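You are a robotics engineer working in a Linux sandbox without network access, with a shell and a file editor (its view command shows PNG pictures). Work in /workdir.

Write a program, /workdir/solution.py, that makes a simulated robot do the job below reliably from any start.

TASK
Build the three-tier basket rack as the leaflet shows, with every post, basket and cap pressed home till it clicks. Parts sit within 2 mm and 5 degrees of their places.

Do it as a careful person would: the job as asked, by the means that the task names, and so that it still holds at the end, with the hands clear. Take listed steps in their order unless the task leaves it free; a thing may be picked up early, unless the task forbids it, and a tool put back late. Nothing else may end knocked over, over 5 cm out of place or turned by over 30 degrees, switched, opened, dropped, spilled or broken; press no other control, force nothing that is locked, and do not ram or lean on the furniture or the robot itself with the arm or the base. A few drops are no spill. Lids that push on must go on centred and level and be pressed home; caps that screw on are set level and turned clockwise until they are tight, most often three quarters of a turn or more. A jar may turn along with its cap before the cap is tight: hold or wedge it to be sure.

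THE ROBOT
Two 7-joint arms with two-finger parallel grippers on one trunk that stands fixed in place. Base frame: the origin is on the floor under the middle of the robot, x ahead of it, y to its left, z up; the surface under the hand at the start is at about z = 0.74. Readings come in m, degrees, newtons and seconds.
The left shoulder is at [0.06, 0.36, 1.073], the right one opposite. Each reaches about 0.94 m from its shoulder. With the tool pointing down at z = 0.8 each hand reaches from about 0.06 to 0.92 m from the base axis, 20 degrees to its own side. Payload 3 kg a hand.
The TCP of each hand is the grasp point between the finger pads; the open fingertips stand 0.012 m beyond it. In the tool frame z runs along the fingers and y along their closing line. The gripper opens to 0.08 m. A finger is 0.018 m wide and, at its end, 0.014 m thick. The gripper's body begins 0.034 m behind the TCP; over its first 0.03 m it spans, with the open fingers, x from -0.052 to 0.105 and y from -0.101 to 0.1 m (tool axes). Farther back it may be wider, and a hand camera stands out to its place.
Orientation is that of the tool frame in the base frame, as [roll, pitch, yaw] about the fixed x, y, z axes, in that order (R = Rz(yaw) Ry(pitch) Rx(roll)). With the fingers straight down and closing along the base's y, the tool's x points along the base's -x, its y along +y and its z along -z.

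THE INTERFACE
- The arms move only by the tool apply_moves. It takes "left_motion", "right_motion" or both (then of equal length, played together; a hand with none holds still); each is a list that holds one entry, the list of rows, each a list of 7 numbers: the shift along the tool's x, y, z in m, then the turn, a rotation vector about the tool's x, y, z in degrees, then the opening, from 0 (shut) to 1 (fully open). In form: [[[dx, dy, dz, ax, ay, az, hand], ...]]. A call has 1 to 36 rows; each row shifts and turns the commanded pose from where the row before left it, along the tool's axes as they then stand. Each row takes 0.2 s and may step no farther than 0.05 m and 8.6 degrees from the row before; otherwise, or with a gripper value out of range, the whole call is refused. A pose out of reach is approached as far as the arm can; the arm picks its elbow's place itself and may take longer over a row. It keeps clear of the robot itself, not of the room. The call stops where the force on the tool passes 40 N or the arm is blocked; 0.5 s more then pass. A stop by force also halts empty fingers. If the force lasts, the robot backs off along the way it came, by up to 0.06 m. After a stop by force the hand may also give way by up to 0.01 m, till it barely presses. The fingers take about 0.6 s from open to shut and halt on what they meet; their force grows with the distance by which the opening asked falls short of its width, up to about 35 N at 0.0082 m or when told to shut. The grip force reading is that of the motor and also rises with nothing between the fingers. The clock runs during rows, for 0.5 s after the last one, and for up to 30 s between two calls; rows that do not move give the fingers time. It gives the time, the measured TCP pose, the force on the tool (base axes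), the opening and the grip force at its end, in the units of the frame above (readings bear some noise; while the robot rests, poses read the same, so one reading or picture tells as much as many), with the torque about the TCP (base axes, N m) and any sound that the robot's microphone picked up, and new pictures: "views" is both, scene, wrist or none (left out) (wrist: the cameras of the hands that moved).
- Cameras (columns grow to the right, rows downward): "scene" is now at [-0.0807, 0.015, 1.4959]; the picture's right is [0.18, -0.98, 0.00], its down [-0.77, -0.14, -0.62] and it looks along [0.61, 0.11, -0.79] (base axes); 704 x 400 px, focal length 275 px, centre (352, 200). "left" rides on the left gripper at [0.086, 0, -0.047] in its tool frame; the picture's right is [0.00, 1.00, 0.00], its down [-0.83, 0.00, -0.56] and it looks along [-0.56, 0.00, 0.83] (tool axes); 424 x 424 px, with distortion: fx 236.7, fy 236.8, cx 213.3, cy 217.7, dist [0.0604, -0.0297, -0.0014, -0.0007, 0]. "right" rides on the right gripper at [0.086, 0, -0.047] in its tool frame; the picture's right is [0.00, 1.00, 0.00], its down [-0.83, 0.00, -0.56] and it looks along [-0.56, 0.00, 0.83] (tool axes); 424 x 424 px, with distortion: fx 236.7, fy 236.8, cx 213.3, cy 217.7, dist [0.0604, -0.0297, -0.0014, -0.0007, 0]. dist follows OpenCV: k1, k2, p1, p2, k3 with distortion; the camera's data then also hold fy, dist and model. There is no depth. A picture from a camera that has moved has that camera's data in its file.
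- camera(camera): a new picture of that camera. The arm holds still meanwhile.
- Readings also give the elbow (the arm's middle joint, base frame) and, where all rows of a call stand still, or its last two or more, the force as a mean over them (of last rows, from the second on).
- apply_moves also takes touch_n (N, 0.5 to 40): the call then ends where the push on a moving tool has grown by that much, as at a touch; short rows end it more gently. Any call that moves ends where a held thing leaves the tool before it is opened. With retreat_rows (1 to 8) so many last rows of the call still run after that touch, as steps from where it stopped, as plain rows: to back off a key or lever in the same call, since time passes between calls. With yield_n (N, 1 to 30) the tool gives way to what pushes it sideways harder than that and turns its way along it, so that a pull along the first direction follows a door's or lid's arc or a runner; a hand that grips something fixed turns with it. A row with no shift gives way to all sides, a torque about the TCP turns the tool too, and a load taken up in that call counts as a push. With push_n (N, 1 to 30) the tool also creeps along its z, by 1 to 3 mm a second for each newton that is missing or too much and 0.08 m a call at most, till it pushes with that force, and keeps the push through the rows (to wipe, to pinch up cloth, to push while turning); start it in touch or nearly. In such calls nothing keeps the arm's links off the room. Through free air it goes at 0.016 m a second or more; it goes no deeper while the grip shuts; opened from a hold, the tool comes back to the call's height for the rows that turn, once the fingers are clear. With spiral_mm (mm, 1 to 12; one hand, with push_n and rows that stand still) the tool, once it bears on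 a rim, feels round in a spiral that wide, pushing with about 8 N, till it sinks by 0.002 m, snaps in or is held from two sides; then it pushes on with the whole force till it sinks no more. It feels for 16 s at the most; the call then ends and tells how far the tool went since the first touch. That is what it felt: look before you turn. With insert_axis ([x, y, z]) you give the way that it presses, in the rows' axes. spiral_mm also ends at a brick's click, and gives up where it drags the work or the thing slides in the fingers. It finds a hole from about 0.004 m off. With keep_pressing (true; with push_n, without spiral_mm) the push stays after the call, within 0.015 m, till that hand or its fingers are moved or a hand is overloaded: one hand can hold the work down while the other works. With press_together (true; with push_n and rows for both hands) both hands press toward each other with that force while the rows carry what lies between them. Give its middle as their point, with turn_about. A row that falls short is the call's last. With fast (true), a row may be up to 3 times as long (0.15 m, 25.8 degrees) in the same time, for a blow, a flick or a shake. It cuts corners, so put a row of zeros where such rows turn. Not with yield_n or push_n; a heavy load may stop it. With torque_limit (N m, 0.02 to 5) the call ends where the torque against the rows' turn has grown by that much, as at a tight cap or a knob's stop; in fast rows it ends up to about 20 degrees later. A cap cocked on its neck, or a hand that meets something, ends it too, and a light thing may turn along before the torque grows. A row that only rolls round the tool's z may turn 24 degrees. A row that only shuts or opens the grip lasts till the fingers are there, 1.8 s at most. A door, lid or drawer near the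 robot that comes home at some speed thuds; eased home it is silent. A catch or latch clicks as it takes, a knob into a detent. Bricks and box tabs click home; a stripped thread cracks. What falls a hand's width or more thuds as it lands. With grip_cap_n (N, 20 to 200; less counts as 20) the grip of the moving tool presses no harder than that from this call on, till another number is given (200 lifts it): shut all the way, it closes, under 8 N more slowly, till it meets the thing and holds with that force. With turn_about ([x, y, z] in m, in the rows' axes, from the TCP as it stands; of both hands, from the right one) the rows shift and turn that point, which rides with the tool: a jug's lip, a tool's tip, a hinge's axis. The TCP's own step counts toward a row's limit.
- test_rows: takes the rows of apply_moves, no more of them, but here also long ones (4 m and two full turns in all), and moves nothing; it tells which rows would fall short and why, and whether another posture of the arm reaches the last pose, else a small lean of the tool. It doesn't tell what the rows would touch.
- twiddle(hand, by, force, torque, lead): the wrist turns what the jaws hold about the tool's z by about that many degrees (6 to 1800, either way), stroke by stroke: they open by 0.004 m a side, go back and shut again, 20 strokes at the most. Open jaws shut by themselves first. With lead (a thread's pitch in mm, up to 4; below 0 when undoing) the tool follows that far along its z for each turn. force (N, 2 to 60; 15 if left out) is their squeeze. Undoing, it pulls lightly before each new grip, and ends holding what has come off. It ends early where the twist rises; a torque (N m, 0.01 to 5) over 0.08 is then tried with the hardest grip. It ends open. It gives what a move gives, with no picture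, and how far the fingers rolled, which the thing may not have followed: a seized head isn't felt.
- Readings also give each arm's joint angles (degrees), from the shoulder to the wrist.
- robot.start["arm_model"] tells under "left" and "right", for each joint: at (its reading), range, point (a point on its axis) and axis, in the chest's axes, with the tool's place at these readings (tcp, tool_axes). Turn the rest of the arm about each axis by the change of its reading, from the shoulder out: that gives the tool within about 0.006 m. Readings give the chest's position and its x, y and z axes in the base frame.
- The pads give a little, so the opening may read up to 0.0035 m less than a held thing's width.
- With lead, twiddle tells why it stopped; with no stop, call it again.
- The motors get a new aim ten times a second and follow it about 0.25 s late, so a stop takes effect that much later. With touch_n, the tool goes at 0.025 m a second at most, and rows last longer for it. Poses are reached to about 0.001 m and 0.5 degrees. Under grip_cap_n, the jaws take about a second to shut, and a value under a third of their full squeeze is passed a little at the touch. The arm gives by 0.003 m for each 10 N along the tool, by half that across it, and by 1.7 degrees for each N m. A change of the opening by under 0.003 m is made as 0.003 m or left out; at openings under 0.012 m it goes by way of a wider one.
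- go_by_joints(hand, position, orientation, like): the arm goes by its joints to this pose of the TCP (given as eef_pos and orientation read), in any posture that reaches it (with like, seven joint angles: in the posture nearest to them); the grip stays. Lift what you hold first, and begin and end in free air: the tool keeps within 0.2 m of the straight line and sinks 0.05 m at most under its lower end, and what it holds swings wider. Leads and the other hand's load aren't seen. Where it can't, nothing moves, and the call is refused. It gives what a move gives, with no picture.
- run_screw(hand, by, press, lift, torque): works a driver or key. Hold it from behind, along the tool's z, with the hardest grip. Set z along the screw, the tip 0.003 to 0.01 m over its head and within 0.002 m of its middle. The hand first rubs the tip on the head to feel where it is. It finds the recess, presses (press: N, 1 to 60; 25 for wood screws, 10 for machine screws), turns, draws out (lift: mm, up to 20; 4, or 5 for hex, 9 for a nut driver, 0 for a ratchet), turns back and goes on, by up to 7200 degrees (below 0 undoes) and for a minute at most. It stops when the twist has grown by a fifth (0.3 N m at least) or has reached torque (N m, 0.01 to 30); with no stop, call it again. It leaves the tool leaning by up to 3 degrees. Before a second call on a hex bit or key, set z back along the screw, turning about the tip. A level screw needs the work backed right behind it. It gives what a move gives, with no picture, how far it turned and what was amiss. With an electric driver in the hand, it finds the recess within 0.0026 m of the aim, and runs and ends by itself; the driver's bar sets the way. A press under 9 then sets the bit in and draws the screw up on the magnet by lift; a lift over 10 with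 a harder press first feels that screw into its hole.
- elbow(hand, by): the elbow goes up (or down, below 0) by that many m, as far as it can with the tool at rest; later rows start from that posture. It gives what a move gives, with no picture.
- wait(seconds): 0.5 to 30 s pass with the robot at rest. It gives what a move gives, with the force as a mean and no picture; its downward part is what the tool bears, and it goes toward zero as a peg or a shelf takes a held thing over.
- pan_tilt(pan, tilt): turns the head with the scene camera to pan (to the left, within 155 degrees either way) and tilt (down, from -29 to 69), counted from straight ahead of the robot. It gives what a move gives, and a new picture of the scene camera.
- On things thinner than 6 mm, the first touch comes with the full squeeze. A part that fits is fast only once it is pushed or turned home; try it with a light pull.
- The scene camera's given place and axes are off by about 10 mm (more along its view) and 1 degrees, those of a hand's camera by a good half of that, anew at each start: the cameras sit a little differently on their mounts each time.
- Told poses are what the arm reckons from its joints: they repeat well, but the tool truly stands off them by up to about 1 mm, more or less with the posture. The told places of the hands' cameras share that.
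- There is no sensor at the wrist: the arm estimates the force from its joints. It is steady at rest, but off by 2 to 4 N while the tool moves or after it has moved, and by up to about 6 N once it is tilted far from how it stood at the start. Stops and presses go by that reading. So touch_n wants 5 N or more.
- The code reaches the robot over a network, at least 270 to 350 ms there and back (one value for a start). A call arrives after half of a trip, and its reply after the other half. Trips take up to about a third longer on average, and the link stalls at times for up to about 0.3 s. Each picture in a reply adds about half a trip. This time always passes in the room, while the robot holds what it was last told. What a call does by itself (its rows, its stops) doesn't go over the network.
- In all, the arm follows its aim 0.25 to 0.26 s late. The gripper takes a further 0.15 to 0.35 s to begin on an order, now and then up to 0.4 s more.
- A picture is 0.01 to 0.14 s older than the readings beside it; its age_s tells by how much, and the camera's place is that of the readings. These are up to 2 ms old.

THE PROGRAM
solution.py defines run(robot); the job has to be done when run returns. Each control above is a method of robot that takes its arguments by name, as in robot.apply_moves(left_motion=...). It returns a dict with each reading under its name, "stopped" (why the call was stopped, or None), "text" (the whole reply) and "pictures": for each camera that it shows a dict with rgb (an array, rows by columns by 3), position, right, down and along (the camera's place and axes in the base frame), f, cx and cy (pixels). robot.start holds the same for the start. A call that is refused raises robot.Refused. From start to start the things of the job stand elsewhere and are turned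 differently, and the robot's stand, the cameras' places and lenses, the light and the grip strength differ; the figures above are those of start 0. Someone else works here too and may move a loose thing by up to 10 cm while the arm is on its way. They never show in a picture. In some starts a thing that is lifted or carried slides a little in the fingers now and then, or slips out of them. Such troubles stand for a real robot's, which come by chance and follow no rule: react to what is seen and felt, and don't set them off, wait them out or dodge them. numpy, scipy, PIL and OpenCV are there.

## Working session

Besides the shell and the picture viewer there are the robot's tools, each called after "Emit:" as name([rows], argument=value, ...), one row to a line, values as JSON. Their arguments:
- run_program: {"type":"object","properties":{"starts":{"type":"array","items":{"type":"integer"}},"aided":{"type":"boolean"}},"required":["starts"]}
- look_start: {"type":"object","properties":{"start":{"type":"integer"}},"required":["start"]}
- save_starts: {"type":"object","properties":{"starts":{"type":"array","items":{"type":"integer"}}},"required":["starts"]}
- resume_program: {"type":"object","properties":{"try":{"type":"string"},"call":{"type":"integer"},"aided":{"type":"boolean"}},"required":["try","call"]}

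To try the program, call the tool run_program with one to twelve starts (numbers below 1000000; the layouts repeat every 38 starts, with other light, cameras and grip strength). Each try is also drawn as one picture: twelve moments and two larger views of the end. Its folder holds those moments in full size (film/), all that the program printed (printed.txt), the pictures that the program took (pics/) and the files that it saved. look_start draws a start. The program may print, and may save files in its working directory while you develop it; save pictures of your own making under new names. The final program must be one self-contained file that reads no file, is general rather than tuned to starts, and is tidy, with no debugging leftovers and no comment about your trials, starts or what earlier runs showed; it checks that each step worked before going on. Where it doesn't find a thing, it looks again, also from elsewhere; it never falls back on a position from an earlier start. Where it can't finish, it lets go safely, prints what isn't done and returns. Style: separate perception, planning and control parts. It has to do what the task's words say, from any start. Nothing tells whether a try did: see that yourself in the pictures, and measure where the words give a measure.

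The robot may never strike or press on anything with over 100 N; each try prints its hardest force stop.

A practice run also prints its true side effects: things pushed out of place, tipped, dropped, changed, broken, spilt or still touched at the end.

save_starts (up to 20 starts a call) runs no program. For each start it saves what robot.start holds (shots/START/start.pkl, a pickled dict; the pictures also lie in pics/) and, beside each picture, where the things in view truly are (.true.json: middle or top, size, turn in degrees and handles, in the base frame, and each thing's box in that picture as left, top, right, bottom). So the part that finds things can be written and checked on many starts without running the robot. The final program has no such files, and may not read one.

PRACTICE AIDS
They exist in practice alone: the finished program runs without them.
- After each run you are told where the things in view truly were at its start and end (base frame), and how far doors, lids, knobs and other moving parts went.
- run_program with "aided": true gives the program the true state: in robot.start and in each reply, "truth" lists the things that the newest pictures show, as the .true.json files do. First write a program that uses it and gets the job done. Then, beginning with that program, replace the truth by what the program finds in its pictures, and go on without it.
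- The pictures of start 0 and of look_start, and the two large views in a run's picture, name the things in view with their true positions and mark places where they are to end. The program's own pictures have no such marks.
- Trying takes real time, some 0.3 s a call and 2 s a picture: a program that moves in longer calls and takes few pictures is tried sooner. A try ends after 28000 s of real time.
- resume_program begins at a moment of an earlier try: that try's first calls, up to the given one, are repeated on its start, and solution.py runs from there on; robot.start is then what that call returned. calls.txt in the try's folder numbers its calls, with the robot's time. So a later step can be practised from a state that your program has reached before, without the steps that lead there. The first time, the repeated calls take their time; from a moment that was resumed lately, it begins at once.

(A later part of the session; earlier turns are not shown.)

```bash
cd /workdir/dev; wc -l src/*; python3 digest.py 045 2>&1 | cut -c1-220 | head -150
```

```text
   167 src/00_head.py
    33 src/04_shapes.py
   218 src/05_world.py
   163 src/10_view.py
   200 src/11_basket.py
   293 src/12_parts.py
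   268 src/13_survey.py
    76 src/20_reach.py
   107 src/21_room.py
   654 src/22_plans.py
   198 src/30_arm.py
   598 src/40_job.py
  2975 total
045_start236 
 634 DROPcap [0.694 0.039 1.008] cap@524,-565,751 g:lf SNAP
045_start245 
 750 DROPcap [0.51 0.153 0.964] cap@490,156,747 cap@640,-512,751 g:ls aside 
 856 DROPcap [0.54 0.237 0.851] cap@640,-513,751 cap@473,-193,762 g:ls aside g:lf SNAP 
 1091 REAL cap@640,-513,752 g:rs aside g:rf g:rf aside g:rf aside cap@657,-300,773 g:rh HO aside g:lf SNAP
045_start249 
 601 DROPcap [ 0.652 -0.065 1.068] cap@352,-364,750 cap@605,-77,751 g:lf 
 708 DROPcap [0.518 0.174 1.024] cap@514,-26,747 cap@603,-74,747 cap@352,-363,751 g:ls cap@514,-26,747 cap@352,-363,750 cap@606,-76,752 g:ls cap@512,-25,747 cap@352,-364,750 cap@604,-76,751 g:rs aside cap@603,-291,759 g:
 2010 DROPdivider [0.69 0.138 0.996] aside - - - - g:rf aside - - - divider@683,152,952 - - - - - - - - - - - - - - - - - - - - - - - - g:lh - - - - divider@678,168,949 - - - divider@630,98,957 g:lh HO HO aside - divider
045_start250 
 185 REAL cap@455,-354,752 g:rf g:rf SNAP 
 1848 DROPcap [0.725 0.132 1.024] cap@455,-354,752 - - - - - - g:lf SNAP 
 2207 DROPcap [ 0.7 -0.236 0.964] - - - - - - g:rf SNAP
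045_start252 
 690 DROPcap [ 0.526 -0.24 1.001] g:lf SNAP 
 877 DROPdivider [ 0.608 -0.009 1.055] divider@474,148,753 g:rf g:lh divider@473,143,752 g:lh divider@476,128,751 divider@488,88,747 divider@480,70,741 divider@437,58,742 g:lh HO HO
045_start254 
 170 DROPcap [ 0.623 -0.282 0.889] g:lf g:lf SNAP 
 866 DROPcap [ 0.575 -0.182 0.947] g:rf SNAP 
 1048 DROPdivider [ 0.683 -0.02 1.041] - - - - - divider@676,-48,947 - divider@676,-48,946 divider@676,-48,949 divider@676,-49,948 divider@676,-48,946 divider@676,-48,949 divider@676,-48,948
045_start255 
 610 DROPcap [0.715 0.372 0.829] g:lf 
 734 DROPcap [0.739 0.164 1.023] cap@627,209,752 g:rf SNAP 
 1493 DROPdivider [0.6 0.225 0.98 ] divider@562,242,757 SHIFT g:rf g:lh HO HO
045_start256 
 625 DROPcap [0.72 0.159 1.068] cap@654,193,764 g:ls aside g:lf SNAP 
 903 DROPcap [0.667 0.279 0.861] cap@660,237,773 g:lh HO aside g:rf SNAP 
 1097 DROPdivider [0.648 0.089 1.054] divider@551,250,767 g:rf g:lh divider@551,250,767 g:lh divider@551,250,767 divider@651,240,751 g:lh HO HO
045_start261 
 662 DROPcap [0.583 0.091 1.007] g:lf 
 763 DROPcap [0.583 0.092 1.007] cap@676,-93,938 cap@676,-93,937 cap@675,-93,938 cap@675,-93,938 cap@676,-93,938 cap@676,-93,937
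045_start263 
 714 DROPcap [ 0.581 -0.026 1.007] g:lf 
 860 DROPcap [0.579 0.181 1.009]
045_start264 
 758 DROPdivider [0.524 0.23 0.935] - - - - g:rf - - - - - - - - - - - - - - - - - - - - - - - - - - - -
045_start266 
 633 DROPcap [0.62 0.268 0.963] cap@464,576,764 g:lf SNAP 
 792 DROPcap [ 0.654 -0.106 0.948] cap@669,-135,756 g:rs aside g:rf SNAP 
 1063 DROPdivider [ 0.584 -0.043 1.054] - - - - - - - - - - - - - - - - g:lf - - - - - - - - - - - - - - - - - - - - - - - - - - - - - - - - - - - - - - - - - - - - - - - - - - - - - - - - - - - - - - - - - - - - - - - -
```

```bash
cd /workdir/dev; cat src/40_job.py
```

```text
# ======================================================================================
# Control: the job
# ======================================================================================

TOUCH = 6                       # newtons
RIM_DOUBT = 0.0018              # a tip this near to the height of a socket's rim rests on it
MOST_STEPS, MOST_TROUBLES = 160, 12             # the latter without a part being fitted
MOST_TROUBLES = 8  #DBG


class Builder:
    """Does the leaflet's steps in turn, and picks up from where things are after a trouble."""

    def __init__(self, robot):
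        self.world = World()
        self.arms = {name: Arm(robot, name) for name in SIDES}
        self.first_views = [View(robot.start['pictures'][name], arm) for name, arm in self.arms.items()
                            if name in robot.start['pictures']]
        self.calibrated = set()
        self.surveys = 0
        self.surveyed = False

    def build(self):
        troubles = collections.Counter()
        for _ in range(MOST_STEPS):
            left_to_do = len(self.world.left_to_do())
            if not left_to_do or troubles[left_to_do] >= MOST_TROUBLES:
                break
            try:
                self.next_step()
            except Trouble as trouble:
                print(f'Trying again: {trouble}.')
                log('TROUBLE', trouble)  #DBG
                troubles[left_to_do] += 1
                if isinstance(trouble, Missing) or troubles[left_to_do] % 2 == 0:
                    self.surveyed = False
                self.get_clear()

    def next_step(self):
        dump('state', [], world=plain(self.world), surveyed=self.surveyed, arms={n: (a.mount, plain(a.load), a.held_gap, a.aim, a.opening) for n, a in self.arms.items()})  #DBG
        arm = next((arm for arm in self.arms.values() if arm.load), None)
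        if arm and self.surveyed and ready_to_fit(self.world, arm.load):
            self.fit(arm)
        elif arm and self.surveyed and arm.load.kind == 'divider' == self.world.next_kind():
            self.hand_over(arm)
        elif arm:
            self.put_aside(arm)
        elif not self.surveyed:
            self.take_stock()
        elif self.world.unpressed:
            self.press_basket()
        else:
            self.fetch(self.world.next_kind())

    # ---- Getting about ------------------------------------------------------------------

    def travel(self, arm, goal, pivot=(0, 0, 0)):
        for other in self.arms.values():
            if other is not arm:
                self.park(other)
        self.go(arm, goal, pivot)

    @contextlib.contextmanager
    def trying(self, tool):
        """Notes a tool pose as one that has failed, if there is a trouble on the way to it."""
        try:
            yield
        except Trouble:
            self.world.failed.append(tool)
            raise

    def go(self, arm, goal, pivot=(0, 0, 0)):
        arm.move(*plan_route(self.world, arm.name, arm.aim, goal, arm.opening, arm.load, pivot), pivot=pivot)

    def park(self, arm):
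        place = parking_pose(self.world, arm.name)
        if difference(arm.aim, place)[0] > 0.02:
            self.go(arm, place)
        arm.untwist()

    def get_clear(self):
        """Raises the hands off whatever they were at."""
        for arm in self.arms.values():
            with contextlib.suppress(Trouble):
                height = min(0.08, self.world.table + 0.36 - arm.aim[2, 3])
                if height > 0.01:
                    arm.move(within_reach(arm.name, shifted(arm.aim, height * UP)), step=0.02)
                if arm.twist() > 100:
                    self.park(arm)

    def view_from(self, arm, pose, opening=0.06):
        if not arm.load:
            arm.opening = opening
        with self.trying(pose):
            self.travel(arm, nearest_free_pose(self.world, arm.name, pose, arm.opening, arm.load))
        return arm.look()

    # ---- Looking ------------------------------------------------------------------------

    def take_stock(self):
        """Finds the parts that are still to be fitted, looking closer as long as one is missing."""
        world = self.world
        self.survey()
        self.identify_spots()
        for place in hiding_places(world):
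            views = self.inspect(place) if world.missing() else None
            if views:
                world.spots = find_spots(views, world)
                dump('nook', views, world=plain(world))  #DBG
                self.identify_spots()
        log('stock', {k: len(world.parts(k)) for k in POINTS})  #DBG
        self.surveyed = True

    def identify_spots(self):
        """Looks closely at each spot while parts are missing, and at puzzling ones again from other sides."""
        world = self.world
        for spot in 2 * world.spots:
            views = self.inspect(spot) if world.missing() and not world.known_at(spot + 0.01 * UP) else None
            part = views and sight_spot(world, views, spot)
            if views: dump('spot', views, world=plain(world), spot=spot, result=plain(part)); log('   spot', spot.round(3), part and (part.kind, fmt(part.pose)))  #DBG
            if part:
                world.loose.append(part)
                world.spots = [other for other in world.spots if other is not spot]
            elif views:
                world.failed += [view.tool for view in views]
        world.spots = []

    def find_again(self, point):
        """Sees how a part has come to rest that was left at this point."""
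        self.world.spots = [np.r_[point[:2], self.world.ground(point)]]
        self.identify_spots()

    def inspect(self, spot):
        """Two views of a spot from close by, or None if the hands cannot get near."""
        plan = plan_inspection(self.world, spot)
        views = plan and [self.view_from(self.arms[plan[0]], pose) for pose in plan[1]]
        if views:
            refine_baskets(self.world, views, spot)
        return views

    def survey(self):
        """Looks over the whole table from above; at first, also calibrates the cameras."""
        world, views, self.first_views = self.world, self.first_views, []
        self.surveys += 1
        if not world.boards:
            views += [self.view_from(arm, opening_view(world, arm.name, self.surveys), FULL_GAP)
                      for arm in self.arms.values()]
        area = work_area(world, views)
        if area is None:
            raise Missing('the baskets were not found')
        for arm in self.arms.values():
            views += [self.view_from(arm, pose, FULL_GAP) for pose in survey_views(world, arm.name, area, self.surveys)]
            if arm.name not in self.calibrated:
                self.calibrate(arm, rough_basket(views, 'blue', world.table))
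        for view in views:
            view.update()
        read_table(views, world)
        log('survey', {k: len(world.parts(k)) for k in POINTS}, 'table', round(world.table, 4), 'edge', world.front_edge)  #DBG
        dump('survey', views, world=plain(world))  #DBG
        if not world.boards:
            raise Missing('the boards with the parts were not found')

    def calibrate(self, arm, guess):
        """Finds how the hand camera really sits, from views of the blue basket's floor."""
        if guess is None:
            raise Missing('the blue basket was not found')
        sightings = []
        for pose in calibration_views(arm.name, guess):
            arm.opening = FULL_GAP
            arm.move(pose) if sightings else self.travel(arm, pose)
            sighting = search_basket(arm.look(), 'blue', guess)
            if sighting:
                sightings.append(sighting)
                guess = level_frame((*sighting.pose[:2, 3], guess[2, 3]), yaw_of(sighting.pose))
        if len(sightings) < 4:
            raise Missing('the blue basket was not seen well enough')
        mount, pose, miss = solve_mount(sightings, self.world.table + FOOT_HEIGHT, 0.003 if self.calibrated else 0.01)
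        log('calibrated', arm.name, len(sightings), round(miss, 2), mount.round(4), fmt(pose))  #DBG
        if miss > 1.5:
            raise Missing('the blue basket moved while it was looked at')
        share = 0.5 if self.calibrated else 1.0
        self.world.table += share * (pose[2, 3] - FOOT_HEIGHT - self.world.table)
        arm.mount = mount
        self.calibrated.add(arm.name)

    def locate(self, part, view):
        """Renews a loose part's pose from a view close to it. One that is found there time and again is believed."""
        pose = sight_loose(part, view)
        dump('locate', [view], part=plain(part), result=pose)  #DBG
        log('   locate', part.kind, fmt(part.pose), '->', pose is not None and fmt(pose))  #DBG
        if pose is None and self.world.times_doubted(part) < 2:
            self.world.doubted.append(Part(part.kind, part.pose))
            raise Missing(f'the {name_of(part.kind)} is not where it was')
        part.pose, part.inspected = part.pose if pose is None else pose, True
        if self.world.in_rack(part):
            self.world.put(part)

    def locate_rack(self, view, as_seen=False):
        """Renews the rack's pose. False if it has moved, or the hand had to go and look for it."""
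        world, arm = self.world, view.arm
        before, pose = world.rack, sight_rack(world, view)
        dump('rack', [view], before=before, tiers=self.world.tiers, result=pose)  #DBG
        seen_at_once = pose is not None
        for overview in rack_overviews(world, arm.aim):
            if pose is None:
                log('   rack not seen')  #DBG
                view = self.view_from(arm, overview)
                pose = sight_rack(world, view.past(arm.load))
        if pose is None:
            raise Trouble('the rack was not seen')
        world.rack = pose if as_seen else at_known_height(view, pose, world.floor_height())
        log('   rack', fmt(pose))  #DBG
        distance, angle = difference(before, world.rack)
        return seen_at_once and distance < 0.015 and angle < 8

    def locate_load(self, arm, view):
        pose = sight_load(view, arm.load)
        dump('load', [view], part=plain(arm.load), result=pose)  #DBG
        if pose is None:
            log('   load not seen')  #DBG
        else:
            arm.load.pose = pose

    # ---- Picking up and putting down ----------------------------------------------------

    def fetch(self, kind):
        """Gets the next part into a hand, or first one that is in the way."""
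        world = self.world
        if kind == 'blue':
            world.site = world.rack = plan_rack_place(world)
            log('site', fmt(world.rack))  #DBG
        self.shift_basket(plan_rack_return(world))
        part = choose_part(world, kind)
        if part is None:
            world.doubted.clear()
            raise Missing(f'no {name_of(kind)} was found')
        if part.kind == 'divider' and tilt_of(part.pose) > 50 and self.drag(part, plan_drag(world, part)):
            return
        for _ in range(2):
            if not self.shift_basket(plan_room(world, part)):
                break
        arm, purpose = self.pick_up(part, plan_grasp)
        if purpose == 'hand over':
            arm = self.hand_over(arm)
        if purpose == 'set down' or (purpose, part.kind) == ('hand over', 'cap'):
            self.put_aside(arm)

    def shift_basket(self, plan):
        """Moves a loose basket or the whole rack over the table, if that is the plan. True if so."""
        if plan:
            basket, shift = plan
            log('shift', basket.kind, shift)  #DBG
            arm, _ = self.pick_up(basket, lambda world, part: plan_shift(world, part, [shift]))
            arm.move(shifted(arm.aim, shift), step=0.02)
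            arm.push_down(SHIFT_HEIGHT + 0.012, TOUCH, step=0.002)
            self.world.put(arm.release())
            arm.move(arm.aim @ frame((0, 0, -0.06)), step=0.02)
        return bool(plan)

    def drag(self, divider, plan):
        """Slides a lying divider along under the shut fingers, if that is the plan. True if so."""
        if plan:
            name, tool, shift = plan
            log('drag', fmt(divider.pose), name, shift)  #DBG
            arm = self.arms[name]
            self.world.failed.append(tool)
            self.locate(divider, self.view_from(arm, shifted(tool, HOVER * UP), 0.0))
            arm.move(shifted(tool, 0.012 * UP))
            arm.push_down(0.022, TOUCH, step=0.002)
            arm.wipe(shift, 8)
            log('   wiped', fmt(arm.pose), arm.force)  #DBG
            arm.rise(0.05)
            self.world.take(divider)
            self.find_again(divider.middle + shift)
        return bool(plan)

    def pick_up(self, part, planner):
        """Takes a part by the planner's grasp. Returns the arm, and what its hold is good for."""
        world = self.world
        log('pick', part.kind, fmt(part.pose))  #DBG
        if part.kind == 'divider' and not part.inspected:
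            name, pose = facing_view(part)
            self.locate(part, self.view_from(self.arms[name], pose))
        for attempt in range(4):
            planned = planner(world, part)
            if planned is None:
                world.doubted.append(part)
                raise Missing(f'the {name_of(part.kind)} cannot be grasped')
            arm = self.arms[planned.arm]
            log('   grasp', planned.arm, planned.purpose, round(planned.cost, 2), tool_angles(planned.tool).round(), round(reach_margin(planned.arm, planned.tool), 3))  #DBG
            with self.trying(planned.tool):
                self.locate(part, self.view_from(arm, planned.tool @ frame((0, 0, -HOVER)), planned.opening))
                grasp = follow_grasp(world, part, planned)
                if grasp and self.reach_for(arm, part, grasp, seen_twice=attempt > 0):
                    break
        else:
            raise Missing(f'the {name_of(part.kind)} does not stay in place')
        if not arm.grip(part, grasp.width):
            world.failed.append(grasp.tool)
            arm.set_opening(grasp.opening)
            raise Missing(f'the fingers missed the {name_of(part.kind)}')
        world.take(part)
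        arm.load.pose = between_the_pads(arm.load)
        arm.move(*plan_lift(world, arm.name, arm.aim, arm.load), step=0.01)
        return arm, grasp.purpose

    def reach_for(self, arm, part, grasp, seen_twice):
        """Puts the open fingers round a part. False, with the hand drawn back, if that failed."""
        before = part.pose
        arm.move(grasp.tool @ frame((0, 0, -0.036)))
        if arm.feel(grasp.tool @ frame(grasp.overshoot * UP), 8, step=0.004):
            log('   touched at', fmt(inverse(grasp.tool) @ arm.pose))  #DBG
        arrived = difference(arm.pose, grasp.tool)[0] < 0.004 + grasp.overshoot
        if not arrived:
            self.world.failed.append(grasp.tool)
        elif part.kind in COLOURS:
            try:
                self.locate(part, arm.look())
                arrived = is_near(before, part.pose, 0.006, 4)
            except Missing:
                arrived = seen_twice
        if not arrived:
            arm.move(grasp.tool @ frame((0, 0, -HOVER)))
        return arrived

    def hand_over(self, giver):
        """Turns a part round by passing it to the other hand."""
        taker = next(arm for arm in self.arms.values() if arm is not giver)
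        kind = giver.load.kind
        log('hand over')  #DBG
        offer, take = plan_hand_over(self.world, giver.name, taker.name, giver.load)
        self.travel(giver, offer)
        self.locate_load(giver, giver.look())
        offer, take = plan_hand_over(self.world, giver.name, taker.name, giver.load)
        giver.move(offer)
        taker.opening = opening = WIDTHS[kind] + 0.023
        self.go(taker, within_reach(taker.name, take @ frame((0, 0, -0.12))))
        taker.move(take @ frame((0, 0, -0.035)))
        taker.look()  #DBG
        taker.feel(take, 8, step=0.004)
        held = taker.grip(Part(kind, giver.pose @ giver.load.pose), WIDTHS[kind])
        if held:
            taker.load.pose, taker.taken_at = between_the_pads(taker.load), None
            giver.release()
        else:
            taker.set_opening(opening)
        for arm in (giver, taker) if held else (taker,):
            arm.move(within_reach(arm.name, arm.aim @ frame((0, 0, -0.12)), arm.aim))
        if not held:
            raise Trouble(f'the other hand missed the {name_of(kind)}')
        return taker

    def put_aside(self, arm):
        """Stands a held post or cap on a clear spot. Other parts go back where they were, if this hand took them."""
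        tool = None
        if arm.load.kind in SPIGOTS or arm.taken_at is None:
            self.locate_load(arm, arm.look())
            tool = plan_setting_down(self.world, arm.name, arm.load)
        if tool is None and arm.taken_at is None:
            raise Trouble(f'there is no room to put the {name_of(arm.load.kind)} down')
        if tool is None:
            tool = arm.taken_at
            self.world.failed.append(tool)
        log('put aside', arm.name, fmt(tool @ arm.load.pose), tool_angles(tool).round())  #DBG
        with self.trying(tool):
            part = self.set_down(arm, tool)
        may_topple = tilt_of(part.pose) > 4 if part.kind == 'cap' else part.kind == 'divider' and tool is not arm.taken_at
        if may_topple:
            self.find_again(part.middle)
        else:
            self.world.put(part)

    def set_down(self, arm, tool):
        """Lowers the load till it stands, allowing for a slide in the fingers, and lets go."""
        self.travel(arm, shifted(tool, 0.022 * UP))
        arm.push_down(0.028, TOUCH, step=0.002)
        log('   down at', fmt(inverse(tool) @ arm.pose))  #DBG
        if arm.pose[2, 3] > tool[2, 3] + 0.016 and tool is not arm.taken_at:
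            raise Missing(f'something lies where the {name_of(arm.load.kind)} was to stand')
        part = arm.release()
        part.pose = shifted(part.pose, (tool[2, 3] - arm.pose[2, 3]) * UP)
        arm.move(arm.aim @ frame((0, 0, -0.04)), step=0.02)
        return part

    # ---- Fitting ------------------------------------------------------------------------

    def fit(self, arm):
        kind = arm.load.kind
        log('fit', kind, arm.name)  #DBG
        if kind == 'blue':
            self.lay_base(arm)
        elif kind in COLOURS:
            self.stack_basket(arm)
        elif kind == 'divider':
            self.slot_divider(arm)
        else:
            self.plug_in(arm)

    def lay_base(self, arm):
        world = self.world
        self.locate_load(arm, arm.look())
        basket = self.set_down(arm, basket_placing(arm.name, arm.load.pose, world.rack)[0])
        world.add_tier(basket)
        arm.rise(0.04)
        self.locate_rack(arm.look())

    def hover_over(self, arm, place, height):
        """Brings the held part over its place, and measures both in one picture."""
        for _ in range(3):
            cost, home = plan_fitting(self.world, arm.name, arm.load.kind, arm.load.pose, place)
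            if not np.isfinite(cost):
                break
            view = self.view_from(arm, shifted(home, height * UP))
            self.locate_load(arm, view)
            if self.locate_rack(view.past(arm.load)):
                return refit(self.world, arm.load, place, home)
        raise Trouble(f'the place of the {name_of(arm.load.kind)} is out of reach')

    def plug_in(self, arm):
        """Puts the held post or cap into a socket and presses it home."""
        world, kind = self.world, arm.load.kind
        cost, socket = best_place(world, arm.name, kind, arm.load.pose)
        if not np.isfinite(cost):
            return self.put_aside(arm)
        misses = []
        for _ in range(4):
            home = self.hover_over(arm, socket, 0.04 if kind == 'post' else 0.085)
            over_rim = self.feel_for_socket(arm, home, misses)
            if -0.013 < over_rim < -RIM_DOUBT and arm.press_till_click(0.02, (20, 30)):
                arm.release()
                world.filled.append(socket)
                return arm.rise(0.04)
            if over_rim > -0.005:
                arm.load.pose = shifted(arm.load.pose, over_rim * UP)       # it hangs deeper than was thought
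            arm.rise(0.02)
        self.put_aside(arm)
        raise Trouble(f'the {kind} does not go into its socket')

    def feel_for_socket(self, arm, home, misses):
        """Tries spot after spot while the tip meets the rim. Gives its last height over the rim.

        The tool poses at which it met the rim are added to `misses`.
        """
        def tip_from_home(tool):
            return ((tool - home) @ arm.load.pose)[:3, 3]

        rim = ON_THE_RIM[arm.load.kind]
        for start in (0.006, *[0.003] * 6):
            offset = likeliest_offset([tip_from_home(tool)[:2] for tool in misses])
            arm.approach(shifted(home, offset + (rim + start) * UP))
            arm.feel(at_height(arm.aim, home[2, 3] - 0.004), TOUCH, step=0.002)
            log('   poke', fmt(inverse(home @ arm.load.pose) @ arm.pose @ arm.load.pose), arm.force)  #DBG
            over_rim = tip_from_home(arm.pose)[2] - rim
            if abs(over_rim) > RIM_DOUBT:
                break
            misses.append(arm.pose)
        return over_rim

    def stack_basket(self, arm):
        """Sets the held basket onto the four posts."""
        for _ in range(4):
            home = self.hover_with_basket(arm)
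            if self.feel_for_posts(arm, home):
                self.world.add_tier(arm.release())
                self.world.unpressed = True
                return arm.move(arm.aim @ frame((0, 0, -0.05)), step=0.02)
            arm.move(at_height(arm.aim, home[2, 3] + PEEK_HEIGHT))
        raise Trouble(f'the {name_of(arm.load.kind)} does not go onto the posts')

    def hover_with_basket(self, arm):
        """Measures the held basket and the one below in one picture; gives the tool's pose at home."""
        world = self.world
        for _ in range(3):
            home, _ = basket_placing(arm.name, arm.load.pose, world.next_tier())
            view = self.view_from(arm, peeking_pose(home, arm.load))
            log('   peek', round(transform(arm.aim, arm.load.middle)[0] - world.front_edge, 3), round(reach_margin(arm.name, peeking_pose(home, arm.load)), 3), round(clearance(arm.name, arm.aim, .02, world.scenery, arm.load), 3), (transform(arm.aim, arm.load.middle) - world.rack[:3, 3]).round(3))  #DBG
            self.locate_load(arm, view)
            log('   held', fmt(arm.load.pose))  #DBG
            if self.locate_rack(view.past(arm.load), as_seen=True):
                home, _ = basket_placing(arm.name, arm.load.pose, world.next_tier())
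                if reach_margin(arm.name, shifted(home, PEEK_HEIGHT * UP)) < -0.008:
                    raise Missing('the rack has moved out of reach')
                arm.move(shifted(home, PEEK_HEIGHT * UP))
                return home
        raise Trouble('the rack does not stay in place')

    def feel_for_posts(self, arm, home):
        """Lowers the held basket, and rubs it round if it sits on the posts. True once they are in."""
        arm.approach(shifted(home, 0.0145 * UP))
        for radius, turn in ((0, 0), (0.0018, 0), (0.0028, 0), (0.0018, 1.2), (0.003, 2)):
            if radius:
                arm.wiggle(radius, turn, (-0.001, -0.001))
            arm.feel(at_height(arm.aim, home[2, 3] - 0.004), TOUCH, step=0.002)
            log('   poke', fmt(inverse(home @ arm.load.pose) @ arm.pose @ arm.load.pose), arm.force)  #DBG
            if arm.pose[2, 3] < home[2, 3] + 0.0065:
                return True
        arm.wiggle(0.0015, 1, (0.002, 0.02))
        return False

    def press_basket(self):
        """Presses the top basket home in the middle of its floor, with shut fingers."""
        world = self.world
        nearest_first = sorted(SIDES, key=lambda name: abs(self.arms[name].aim[1, 3]))
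        for _ in range(3):
            name, tool = plan_pressing(world, nearest_first)
            if self.locate_rack(self.view_from(self.arms[name], shifted(tool, 0.11 * UP), 0.0)):
                break
        arm, tool = self.arms[name], plan_pressing(world, [name])[1]
        self.travel(arm, shifted(tool, 0.11 * UP))
        arm.move(shifted(tool, 0.016 * UP))
        clicked = arm.press_till_click(0.045, (24, 32))
        arm.rise(0.1, step=0.04)
        world.unpressed = False
        if not clicked:
            world.give_up_tier()
            raise Trouble(f'the {name_of(COLOURS[world.tiers])} did not click')

    def slot_divider(self, arm):
        """Slides the held divider down its slots, trying it a little to either end if it sticks."""
        world = self.world
        cost, slot = best_place(world, arm.name, 'divider', arm.load.pose)
        if not np.isfinite(cost):
            return self.put_aside(arm)
        for along in (0, 0.002, -0.002, 0, 0.004, -0.004):
            home = self.hover_over(arm, slot, 0.075) @ frame((along, 0, 0))
            arm.approach(shifted(home, 0.046 * UP))
            if not arm.feel(at_height(arm.aim, home[2, 3] + 0.031), TOUCH, step=0.002):
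                arm.rock_down(home[2, 3] + 0.009, TOUCH)
                arm.feel(at_height(arm.aim, home[2, 3] - 0.004), TOUCH)
            log('   poke', fmt(inverse(home @ arm.load.pose) @ arm.pose @ arm.load.pose), arm.force)  #DBG
            if arm.pose[2, 3] < home[2, 3] + 0.014 and self.between_ribs(arm, slot) and self.seat_divider(arm, slot):
                world.slotted.append(slot)
                return arm.rise(0.06)
            arm.rise(0.006, step=0.002)
            arm.wait(5)                                 # a divider that is wedged works itself loose
            arm.move(at_height(arm.aim, home[2, 3] + 0.06), step=0.004)
        raise Trouble('the divider does not go into its slots')

    def between_ribs(self, arm, slot):
        """Whether a picture shows both ends of the held divider in their slots."""
        view = arm.look()
        self.locate_load(arm, view)
        rack = sight_rack(self.world, view.past(arm.load), CLOSE_FAITH)
        if rack is not None:
            self.world.rack = at_known_height(view, rack, self.world.floor_height())
        log('   in slot', fmt(inverse(self.world.seat('divider', slot)) @ arm.pose @ arm.load.pose))  #DBG
        return off_slot(self.world, slot, arm.pose @ arm.load.pose) < 0.0022

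    def seat_divider(self, arm, slot):
        """Lets go of the divider and presses on its tab. Takes it again if the tab stands too high."""
        seat = self.world.seat('divider', slot)
        tool = at_height(arm.aim, seat[2, 3] + DIVIDER_GRIP)
        divider = arm.release()
        arm.move(shifted(tool, 0.042 * UP), step=0.02)
        arm.set_opening(0.0)
        arm.move(arm.aim @ frame((0, 0.006, 0)))
        arm.push_down(0.026, 10)
        excess = arm.pose[2, 3] - FINGERTIP - DIVIDER_HEIGHT - seat[2, 3]
        log('   tab', round(excess * 1e3, 1))  #DBG
        if abs(excess) < 0.002:
            return True
        if excess < 0:
            arm.rise(0.06)
            raise Missing('the divider is not in its slots')
        arm.rise(0.01)
        arm.set_opening(0.022)
        arm.move(at_height(tool, arm.aim[2, 3]))
        arm.feel(shifted(tool, excess * UP), 8, step=0.004)
        if not arm.grip(Part('divider', at_height(divider.pose, seat[2, 3] + excess)), WIDTHS['divider']):
            arm.set_opening(0.022)
            raise Missing('the fingers missed the divider')
        return False

    def finish(self):
        """Lets go of anything that is still held, and takes the hands away."""
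        for arm in self.arms.values():
            with contextlib.suppress(Trouble):
                if arm.load:
                    self.put_aside(arm)
            with contextlib.suppress(Trouble):
                if arm.load:
                    arm.push_down(arm.aim[2, 3] - self.world.table - FINGERTIP, TOUCH, step=0.005)
                    arm.release()
                    arm.rise(0.1)
            with contextlib.suppress(Trouble):
                self.park(arm)


def run(robot):
    builder = Builder(robot)
    global BUILDER; BUILDER = builder  #DBG
    try:
        builder.build()
    except robot.Refused as refusal:
        print(f'The robot refused a call: {refusal}')
    builder.finish()
    left_to_do = builder.world.left_to_do()
    print('Not done: ' + ', '.join(left_to_do) + '.' if left_to_do else 'The rack is built.')
```

```bash
cd /workdir/dev; cat src/00_head.py src/05_world.py
```

```text
"""Builds the three-tier basket rack in the order of its leaflet.

Blue basket, four posts, pink basket, four posts, yellow basket, four caps, two dividers.
The file has four parts: geometry, perception, planning and control. Lengths are in metres,
angles in degrees unless they are rotation vectors, and poses are 4 x 4 matrices.
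"""
import collections
import contextlib
import copy
import functools
import itertools
from dataclasses import dataclass, field, replace

import cv2
import numpy as np
from scipy import ndimage
from scipy.optimize import least_squares, minimize
from scipy.spatial import cKDTree
from scipy.spatial.distance import cdist
from scipy.spatial.transform import Rotation

# ======================================================================================
# Geometry: the parts, the hand, and poses
# ======================================================================================

UP = np.array([0.0, 0.0, 1.0])
TABLE_GUESS = 0.74
BOARD_HEIGHT = 0.009
LEAFLET_HEIGHT, TUB_HEIGHT = 0.3, 0.11

# A basket's frame lies in the middle of its perforated floor, with x along its length.
BASKET_HALF, FLOOR_HALF = np.array([0.116, 0.074]), np.array([0.096, 0.056])
HOLE_PITCH = np.array([0.013464, 0.0132])
HOLE_INDEX = np.array([(i, j) for i in np.arange(13) - 6 for j in np.arange(8) - 3.5
                       if not (i == 0 and abs(j) < 1)])
HOLES = np.column_stack([HOLE_INDEX * HOLE_PITCH, np.zeros(len(HOLE_INDEX))])
SOCKET_HEIGHT = 0.044
SOCKETS = np.array([(x * 0.1044, y * 0.0623, SOCKET_HEIGHT) for x in (1, -1) for y in (1, -1)])
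RIM_HEIGHT, RIM_MIDDLE = 0.037, 0.0682
SLOT_OFFSET = 0.0337
WALL_SLOPE, WALL_MIDDLE = 12, (0.0675, 0.0304)          # of a long wall together with its skirt
FLOOR_HALF_THICKNESS = 0.0015
FOOT_HEIGHT = 0.010
TIER_PITCH = 0.088

# Posts and caps have their frame at the tip of the spigot, with z along their axis.
# A profile is a list of (radius, height) rings.
POST_PROFILE = np.array([(0.007, 0.001), (0.007, 0.012), (0.0083, 0.012), (0.0083, 0.088)])
CAP_PROFILE = np.array([(0.0069, 0), (0.0069, 0.010), (0.0107, 0.010), (0.0101, 0.021),
                        (0.007, 0.023), (0.002, 0.024)])
POST_LENGTH, POST_RADIUS = 0.088, 0.0083
SPIGOTS = {'post': 0.012, 'cap': 0.010}
ON_THE_RIM = {'post': 0.0115, 'cap': 0.0106}            # height over home of a part that misses its socket

# A divider's frame lies in the middle of its lower edge, with x along that edge.
DIVIDER_HEIGHT, DIVIDER_SHOULDER = 0.050, 0.037

# A board's frame lies under the middle of its divider, with x pointing to the row of posts.
BOARD_LOW, BOARD_HIGH = np.array([-0.031, -0.134]), np.array([0.259, 0.134])
BOARD_POSTS = np.array([(0.058, y, 0) for y in (-0.09, -0.03, 0.03, 0.09)])
BOARD_RINGS = np.array([(0.003, y, 0) for y in (-0.105, 0.105)])

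SHOULDERS = {'left': np.array([0.06, 0.36, 1.073]), 'right': np.array([0.06, -0.36, 1.073])}
SIDES = {'left': 1, 'right': -1}
FULL_GAP = 0.08
FINGERTIP = 0.012
CAMERA_PLACE = np.array([0.086, 0.0, -0.047])
FINGERS_DOWN = np.diag([-1.0, 1.0, -1.0])


CLOCK = 0  #DBG
import pickle; PICTURES = itertools.count()  #DBG
def plain(x): return [plain(i) for i in x] if isinstance(x, list) else (type(x).__name__, {k: plain(v) for k, v in vars(x).items()}) if hasattr(x, '__dataclass_fields__') else x  #DBG
def dump(tag, views, **data): pickle.dump((CLOCK, tag, [(v.number, v.arm.name, v.arm.mount, v.tool, v.gap) for v in views if v], data), open('events.pkl', 'ab'))  #DBG


def log(*items):  #DBG
    open('log.txt', 'a').write(' '.join(['%5.0f' % CLOCK, *map(str, items)]) + '\n')  #DBG


def fmt(pose):  #DBG
    a = Rotation.from_matrix(pose[:3, :3]).as_euler('xyz', degrees=True)  #DBG
    return '(%.1f %.1f %.1f | %.1f %.1f %.1f)' % (*(pose[:3, 3] * 1e3), *a)  #DBG


def frame(position=(0, 0, 0), rotvec=(0, 0, 0)):
    pose = np.eye(4)
    pose[:3, :3] = Rotation.from_rotvec(rotvec).as_matrix()
    pose[:3, 3] = position
    return pose


def level_frame(position, yaw):
    return frame(position, np.radians(yaw) * UP)


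def axis_frame(position, axis):
    """The frame at position whose z is the given axis."""
    hinge = np.cross(UP, axis)
    sine = np.linalg.norm(hinge)
    return frame(position, np.arctan2(sine, axis[2]) * (hinge / sine if sine > 1e-9 else np.eye(3)[0]))


def first(choice):
    """The sort key of choices that begin with their cost or score."""
    return choice[0]


def transform(pose, points):
    return np.asarray(points, float) @ pose[:3, :3].T + pose[:3, 3]


def inverse(pose):
    return np.linalg.inv(pose)


def shifted(pose, shift):
    """The pose moved by a shift given in the base frame."""
    return frame(shift) @ pose


def at_height(pose, z):
    return shifted(pose, (z - pose[2, 3]) * UP)


def yaw_of(pose):
    return np.degrees(np.arctan2(pose[1, 0], pose[0, 0]))


def tilt_of(pose):
    return np.degrees(np.arccos(np.clip(pose[2, 2], -1, 1)))


def wrap(angle, period=360):
    return (angle + period / 2) % period - period / 2


def unit(vector):
    return np.asarray(vector, float) / np.linalg.norm(vector, axis=-1, keepdims=True)


def difference(pose, other):
    """Distance and angle between two poses."""
    turn = Rotation.from_matrix(pose[:3, :3].T @ other[:3, :3])
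    return np.linalg.norm(pose[:3, 3] - other[:3, 3]), np.degrees(turn.magnitude())


def is_near(pose, other, distance, angle):
    return np.linalg.norm(pose[:3, 3] - other[:3, 3]) < distance and difference(pose, other)[1] < angle


def tool_pose(position, yaw=0.0, lean=0.0, roll=0.0):
    """Fingers down, turned by yaw; a positive lean raises the side of the hand camera."""
    pose = level_frame(position, yaw)
    pose[:3, :3] = pose[:3, :3] @ FINGERS_DOWN
    return pose @ frame(rotvec=np.radians([roll, lean, 0]))


def tool_angles(pose):
    """The yaw, lean and roll that tool_pose takes to give this orientation."""
    _, _, z, w = Rotation.from_matrix(pose[:3, :3] @ FINGERS_DOWN).as_quat()
    yaw = wrap(np.degrees(2 * np.arctan2(z, w)))
    swing = Rotation.from_matrix(tool_pose((0, 0, 0), yaw)[:3, :3].T @ pose[:3, :3])
    roll, lean, _ = swing.as_rotvec(degrees=True)
    return np.array([yaw, lean, roll])


def block(low, high, step=0.008):
    """Points that fill a box."""
    axes = [np.linspace(a, b, int(np.ceil((b - a) / step)) + 1) for a, b in zip(low, high)]
    return np.stack(np.meshgrid(*axes), -1).reshape(-1, 3)


def basket_points():
    points = block((*-BASKET_HALF, 0), (*BASKET_HALF, SOCKET_HEIGHT))
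    x, y, z = np.abs(points).T
    points[:, 2] = np.where(x < 0.06, np.minimum(z, RIM_HEIGHT), z)
    return points[(x > 0.1) | (y > 0.06) | (z == 0)]


COLOURS = ('blue', 'pink', 'yellow')
LEAFLET = ['blue'] + 4 * ['post'] + ['pink'] + 4 * ['post'] + ['yellow'] + 4 * ['cap'] + 2 * ['divider']
POINTS = {'post': rings([(POST_RADIUS, z) for z in np.linspace(0, POST_LENGTH, 12)], 6),
          'cap': rings(CAP_PROFILE, 8),
          'divider': block((-0.058, 0, 0), (0.058, 0, DIVIDER_HEIGHT)),
          **dict.fromkeys(COLOURS, basket_points())}
HOLDER_POINTS = np.vstack([rings([(0.011, 0.004), (0.011, 0.011)], 8) + post for post in BOARD_POSTS]
                          + [rings([(0.0105, 0.006)], 8) + ring for ring in BOARD_RINGS]
                          + [block((-0.005, -0.061, 0.004), (0.005, 0.061, 0.011))])


def footprint_distance(pose, points):
    """The level distance of points from a basket's outline."""
    beyond = np.abs(transform(inverse(pose), points)[..., :2]) - BASKET_HALF
    return np.linalg.norm(np.maximum(beyond, 0), axis=-1)


def name_of(kind):
    return kind + ' basket' if kind in COLOURS else kind


@dataclass(eq=False)
class Part:
    """A post, cap or divider, or a basket, whose kind is its colour."""
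    kind: str
    pose: np.ndarray
    inspected: bool = False                             # whether it was seen from close by

    @property
    def middle(self):
        return transform(self.pose, MIDDLES.get(self.kind, 0.02 * UP))

    def points(self):
        return transform(self.pose, POINTS[self.kind])

    def bodies(self):
        return [transform(self.pose, body) for body in BODIES.get(self.kind, [BASKET_HULL])]


def lies_in(basket, part):
    return part.kind not in COLOURS and footprint_distance(basket.pose, part.middle) == 0 \
        and part.middle[2] > basket.pose[2, 3] + 0.004


@dataclass
class World:
    """What is known about the table."""
    table: float = TABLE_GUESS
    front_edge: float = 0.0
    bare: np.ndarray = None                             # map of where bare wood was seen
    scenery: np.ndarray = None                          # points of things that are not ours
    boards: list = field(default_factory=list)
    loose: list = field(default_factory=list)
    spots: list = field(default_factory=list)           # pale things that await a closer look
    doubted: list = field(default_factory=list)         # finds that a closer look did not bear out
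    failed: list = field(default_factory=list)          # tool poses at which a grasp or a look did not work
    site: np.ndarray = None                             # where the rack is meant to stand
    rack: np.ndarray = None                             # pose of the rack's top basket; before that, its site
    tiers: int = 0
    unpressed: bool = False                             # that basket has not clicked yet
    filled: list = field(default_factory=list)          # that basket's sockets with a post or cap
    slotted: list = field(default_factory=list)         # its slots with a divider

    @property
    def middle(self):
        """The point midway between the places of the two dividers."""
        return np.mean([board[:3, 3] for board in self.boards], 0)

    @property
    def holders(self):
        """The places of the posts on the boards."""
        return np.vstack([transform(board, BOARD_POSTS) for board in self.boards])

    @property
    def back_edge(self):
        """The x beyond which no parts are looked for."""
        return max(board[0, 3] for board in self.boards) + 0.34

    def within_bounds(self, point):
        """Whether a point lies where parts are looked for."""
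        nearest_scenery = np.linalg.norm(self.scenery[:, :2] - point[:2], axis=1).min(initial=1.0)
        return nearest_scenery > 0.03 and self.front_edge < point[0] < self.back_edge \
            and abs(point[1] - self.middle[1]) < 0.65

    def left_to_do(self):
        """The kinds of the parts that are not home yet, in the leaflet's order."""
        done = max(0, 5 * self.tiers - 4) + len(self.filled) + len(self.slotted) - self.unpressed
        return LEAFLET[done:]

    def next_kind(self):
        return next(iter(self.left_to_do()), None)

    def next_tier(self):
        return shifted(self.rack, TIER_PITCH * UP) if self.tiers else self.rack

    def floor_height(self):
        return self.table + FOOT_HEIGHT + (self.tiers - 1) * TIER_PITCH

    def add_tier(self, basket):
        self.tiers, self.filled = self.tiers + 1, []
        self.put(basket)

    def give_up_tier(self):
        """Counts a top basket that will not go home among the loose parts again."""
        self.tiers, self.filled, self.unpressed = self.tiers - 1, list(range(4)), False
        self.loose.append(Part(COLOURS[self.tiers], self.rack))
        self.rack = at_height(self.rack, self.floor_height())

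    def parts(self, kind):
        return [part for part in self.loose if part.kind == kind]

    def missing(self):
        """The kinds of small parts of which fewer are known than are still needed."""
        return [kind for kind in ('post', 'cap', 'divider') if len(self.parts(kind)) < self.left_to_do().count(kind)]

    def in_a_basket(self, part):
        return any(lies_in(basket, part) for basket in self.baskets())

    def failures_near(self, tool, distance, angle):
        return sum(is_near(tool, other, distance, angle) for other in self.failed)

    def times_doubted(self, part):
        """How often a closer look has failed to bear out such a part in this very place."""
        return sum(other.kind == part.kind and np.linalg.norm(other.middle - part.middle) < 0.003 for other in self.doubted)

    def known_at(self, point):
        """Whether a small part that is known already takes up this point."""
        return any(np.linalg.norm(part.points() - point, axis=1).min() < 0.012
                   for part in self.loose + self.rack_parts() if part.kind not in COLOURS)

    def board_depth(self, points):
        """How far inside a board's outline the points are; negative outside."""
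        local = [transform(inverse(board), points)[..., :2] for board in self.boards]
        return np.max([np.minimum(xy - BOARD_LOW, BOARD_HIGH - xy).min(-1) for xy in local], 0)

    def baskets(self):
        """The baskets that are open to the top: the loose ones, and the rack's top one."""
        top = [Part(COLOURS[self.tiers - 1], self.rack)] if self.tiers else []
        return [part for part in self.loose if part.kind in COLOURS] + top

    def in_rack(self, part):
        return part.kind in COLOURS[:self.tiers]

    def bulk(self, basket):
        """The points of a loose basket, or of the whole rack."""
        return np.vstack([part.points() for part in (self.rack_parts() if self.in_rack(basket) else [basket])])

    def with_shift(self, basket, shift):
        """The world as it would be with a loose basket, or the whole rack, shifted."""
        if self.in_rack(basket):
            return replace(self, rack=shifted(self.rack, shift))
        return replace(self, loose=[Part(part.kind, shifted(part.pose, shift)) if part.kind == basket.kind else part
                                    for part in self.loose])

    def take(self, part):
        self.loose = [other for other in self.loose if other is not part]

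    def put(self, part):
        if self.in_rack(part):
            self.rack = level_frame((*part.pose[:2, 3], self.floor_height()), yaw_of(part.pose))
        else:
            self.loose.append(part)

    def ground(self, points, margin=0.0):
        """The height of the table, board or basket floor at the points; the margin widens the latter two."""
        height = self.table + BOARD_HEIGHT * (self.board_depth(points) > -margin)
        for basket in self.baskets():
            local = transform(inverse(basket.pose), points)
            height = np.where((np.abs(local[..., :2]) < FLOOR_HALF + margin).all(-1),
                              points[..., 2] - local[..., 2] + FLOOR_HALF_THICKNESS, height)
        return height

    def surfaces_at(self, point, doubt):
        """The heights that the ground may have at a point, if that is doubtful by so much."""
        return {round(float(self.ground(point, margin)), 3) for margin in (doubt, -doubt)}

    def seat(self, kind, place):
        """The pose of a part that is home in a socket or slot of the top basket."""
        if kind == 'divider':
            return self.rack @ level_frame((place * SLOT_OFFSET, 0, FLOOR_HALF_THICKNESS), 90)
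        return self.rack @ frame(SOCKETS[place] - SPIGOTS[kind] * UP)

    def open_places(self, kind):
        if kind == 'divider':
            return [slot for slot in (1, -1) if slot not in self.slotted]
        return [socket for socket in range(4) if socket not in self.filled]

    def rack_parts(self):
        parts = []
        for tier in range(self.tiers):
            below = (tier + 1 - self.tiers) * TIER_PITCH * UP
            parts.append(Part(COLOURS[tier], shifted(self.rack, below)))
            kind = 'cap' if tier == 2 else 'post'
            sockets = self.filled if tier + 1 == self.tiers else range(4)
            parts += [Part(kind, shifted(self.seat(kind, socket), below)) for socket in sockets]
        return parts + [Part('divider', self.seat('divider', slot)) for slot in self.slotted]

    def obstacles(self, without=()):
        colours = [part.kind for part in without if part.kind in COLOURS]
        return np.vstack([part.points() for part in self.loose + self.rack_parts()
                          if part not in without and part.kind not in colours]
                         + [transform(board, HOLDER_POINTS) for board in self.boards]
                         + [spot + POINTS['cap'] for spot in self.spots] + [self.scenery])
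```

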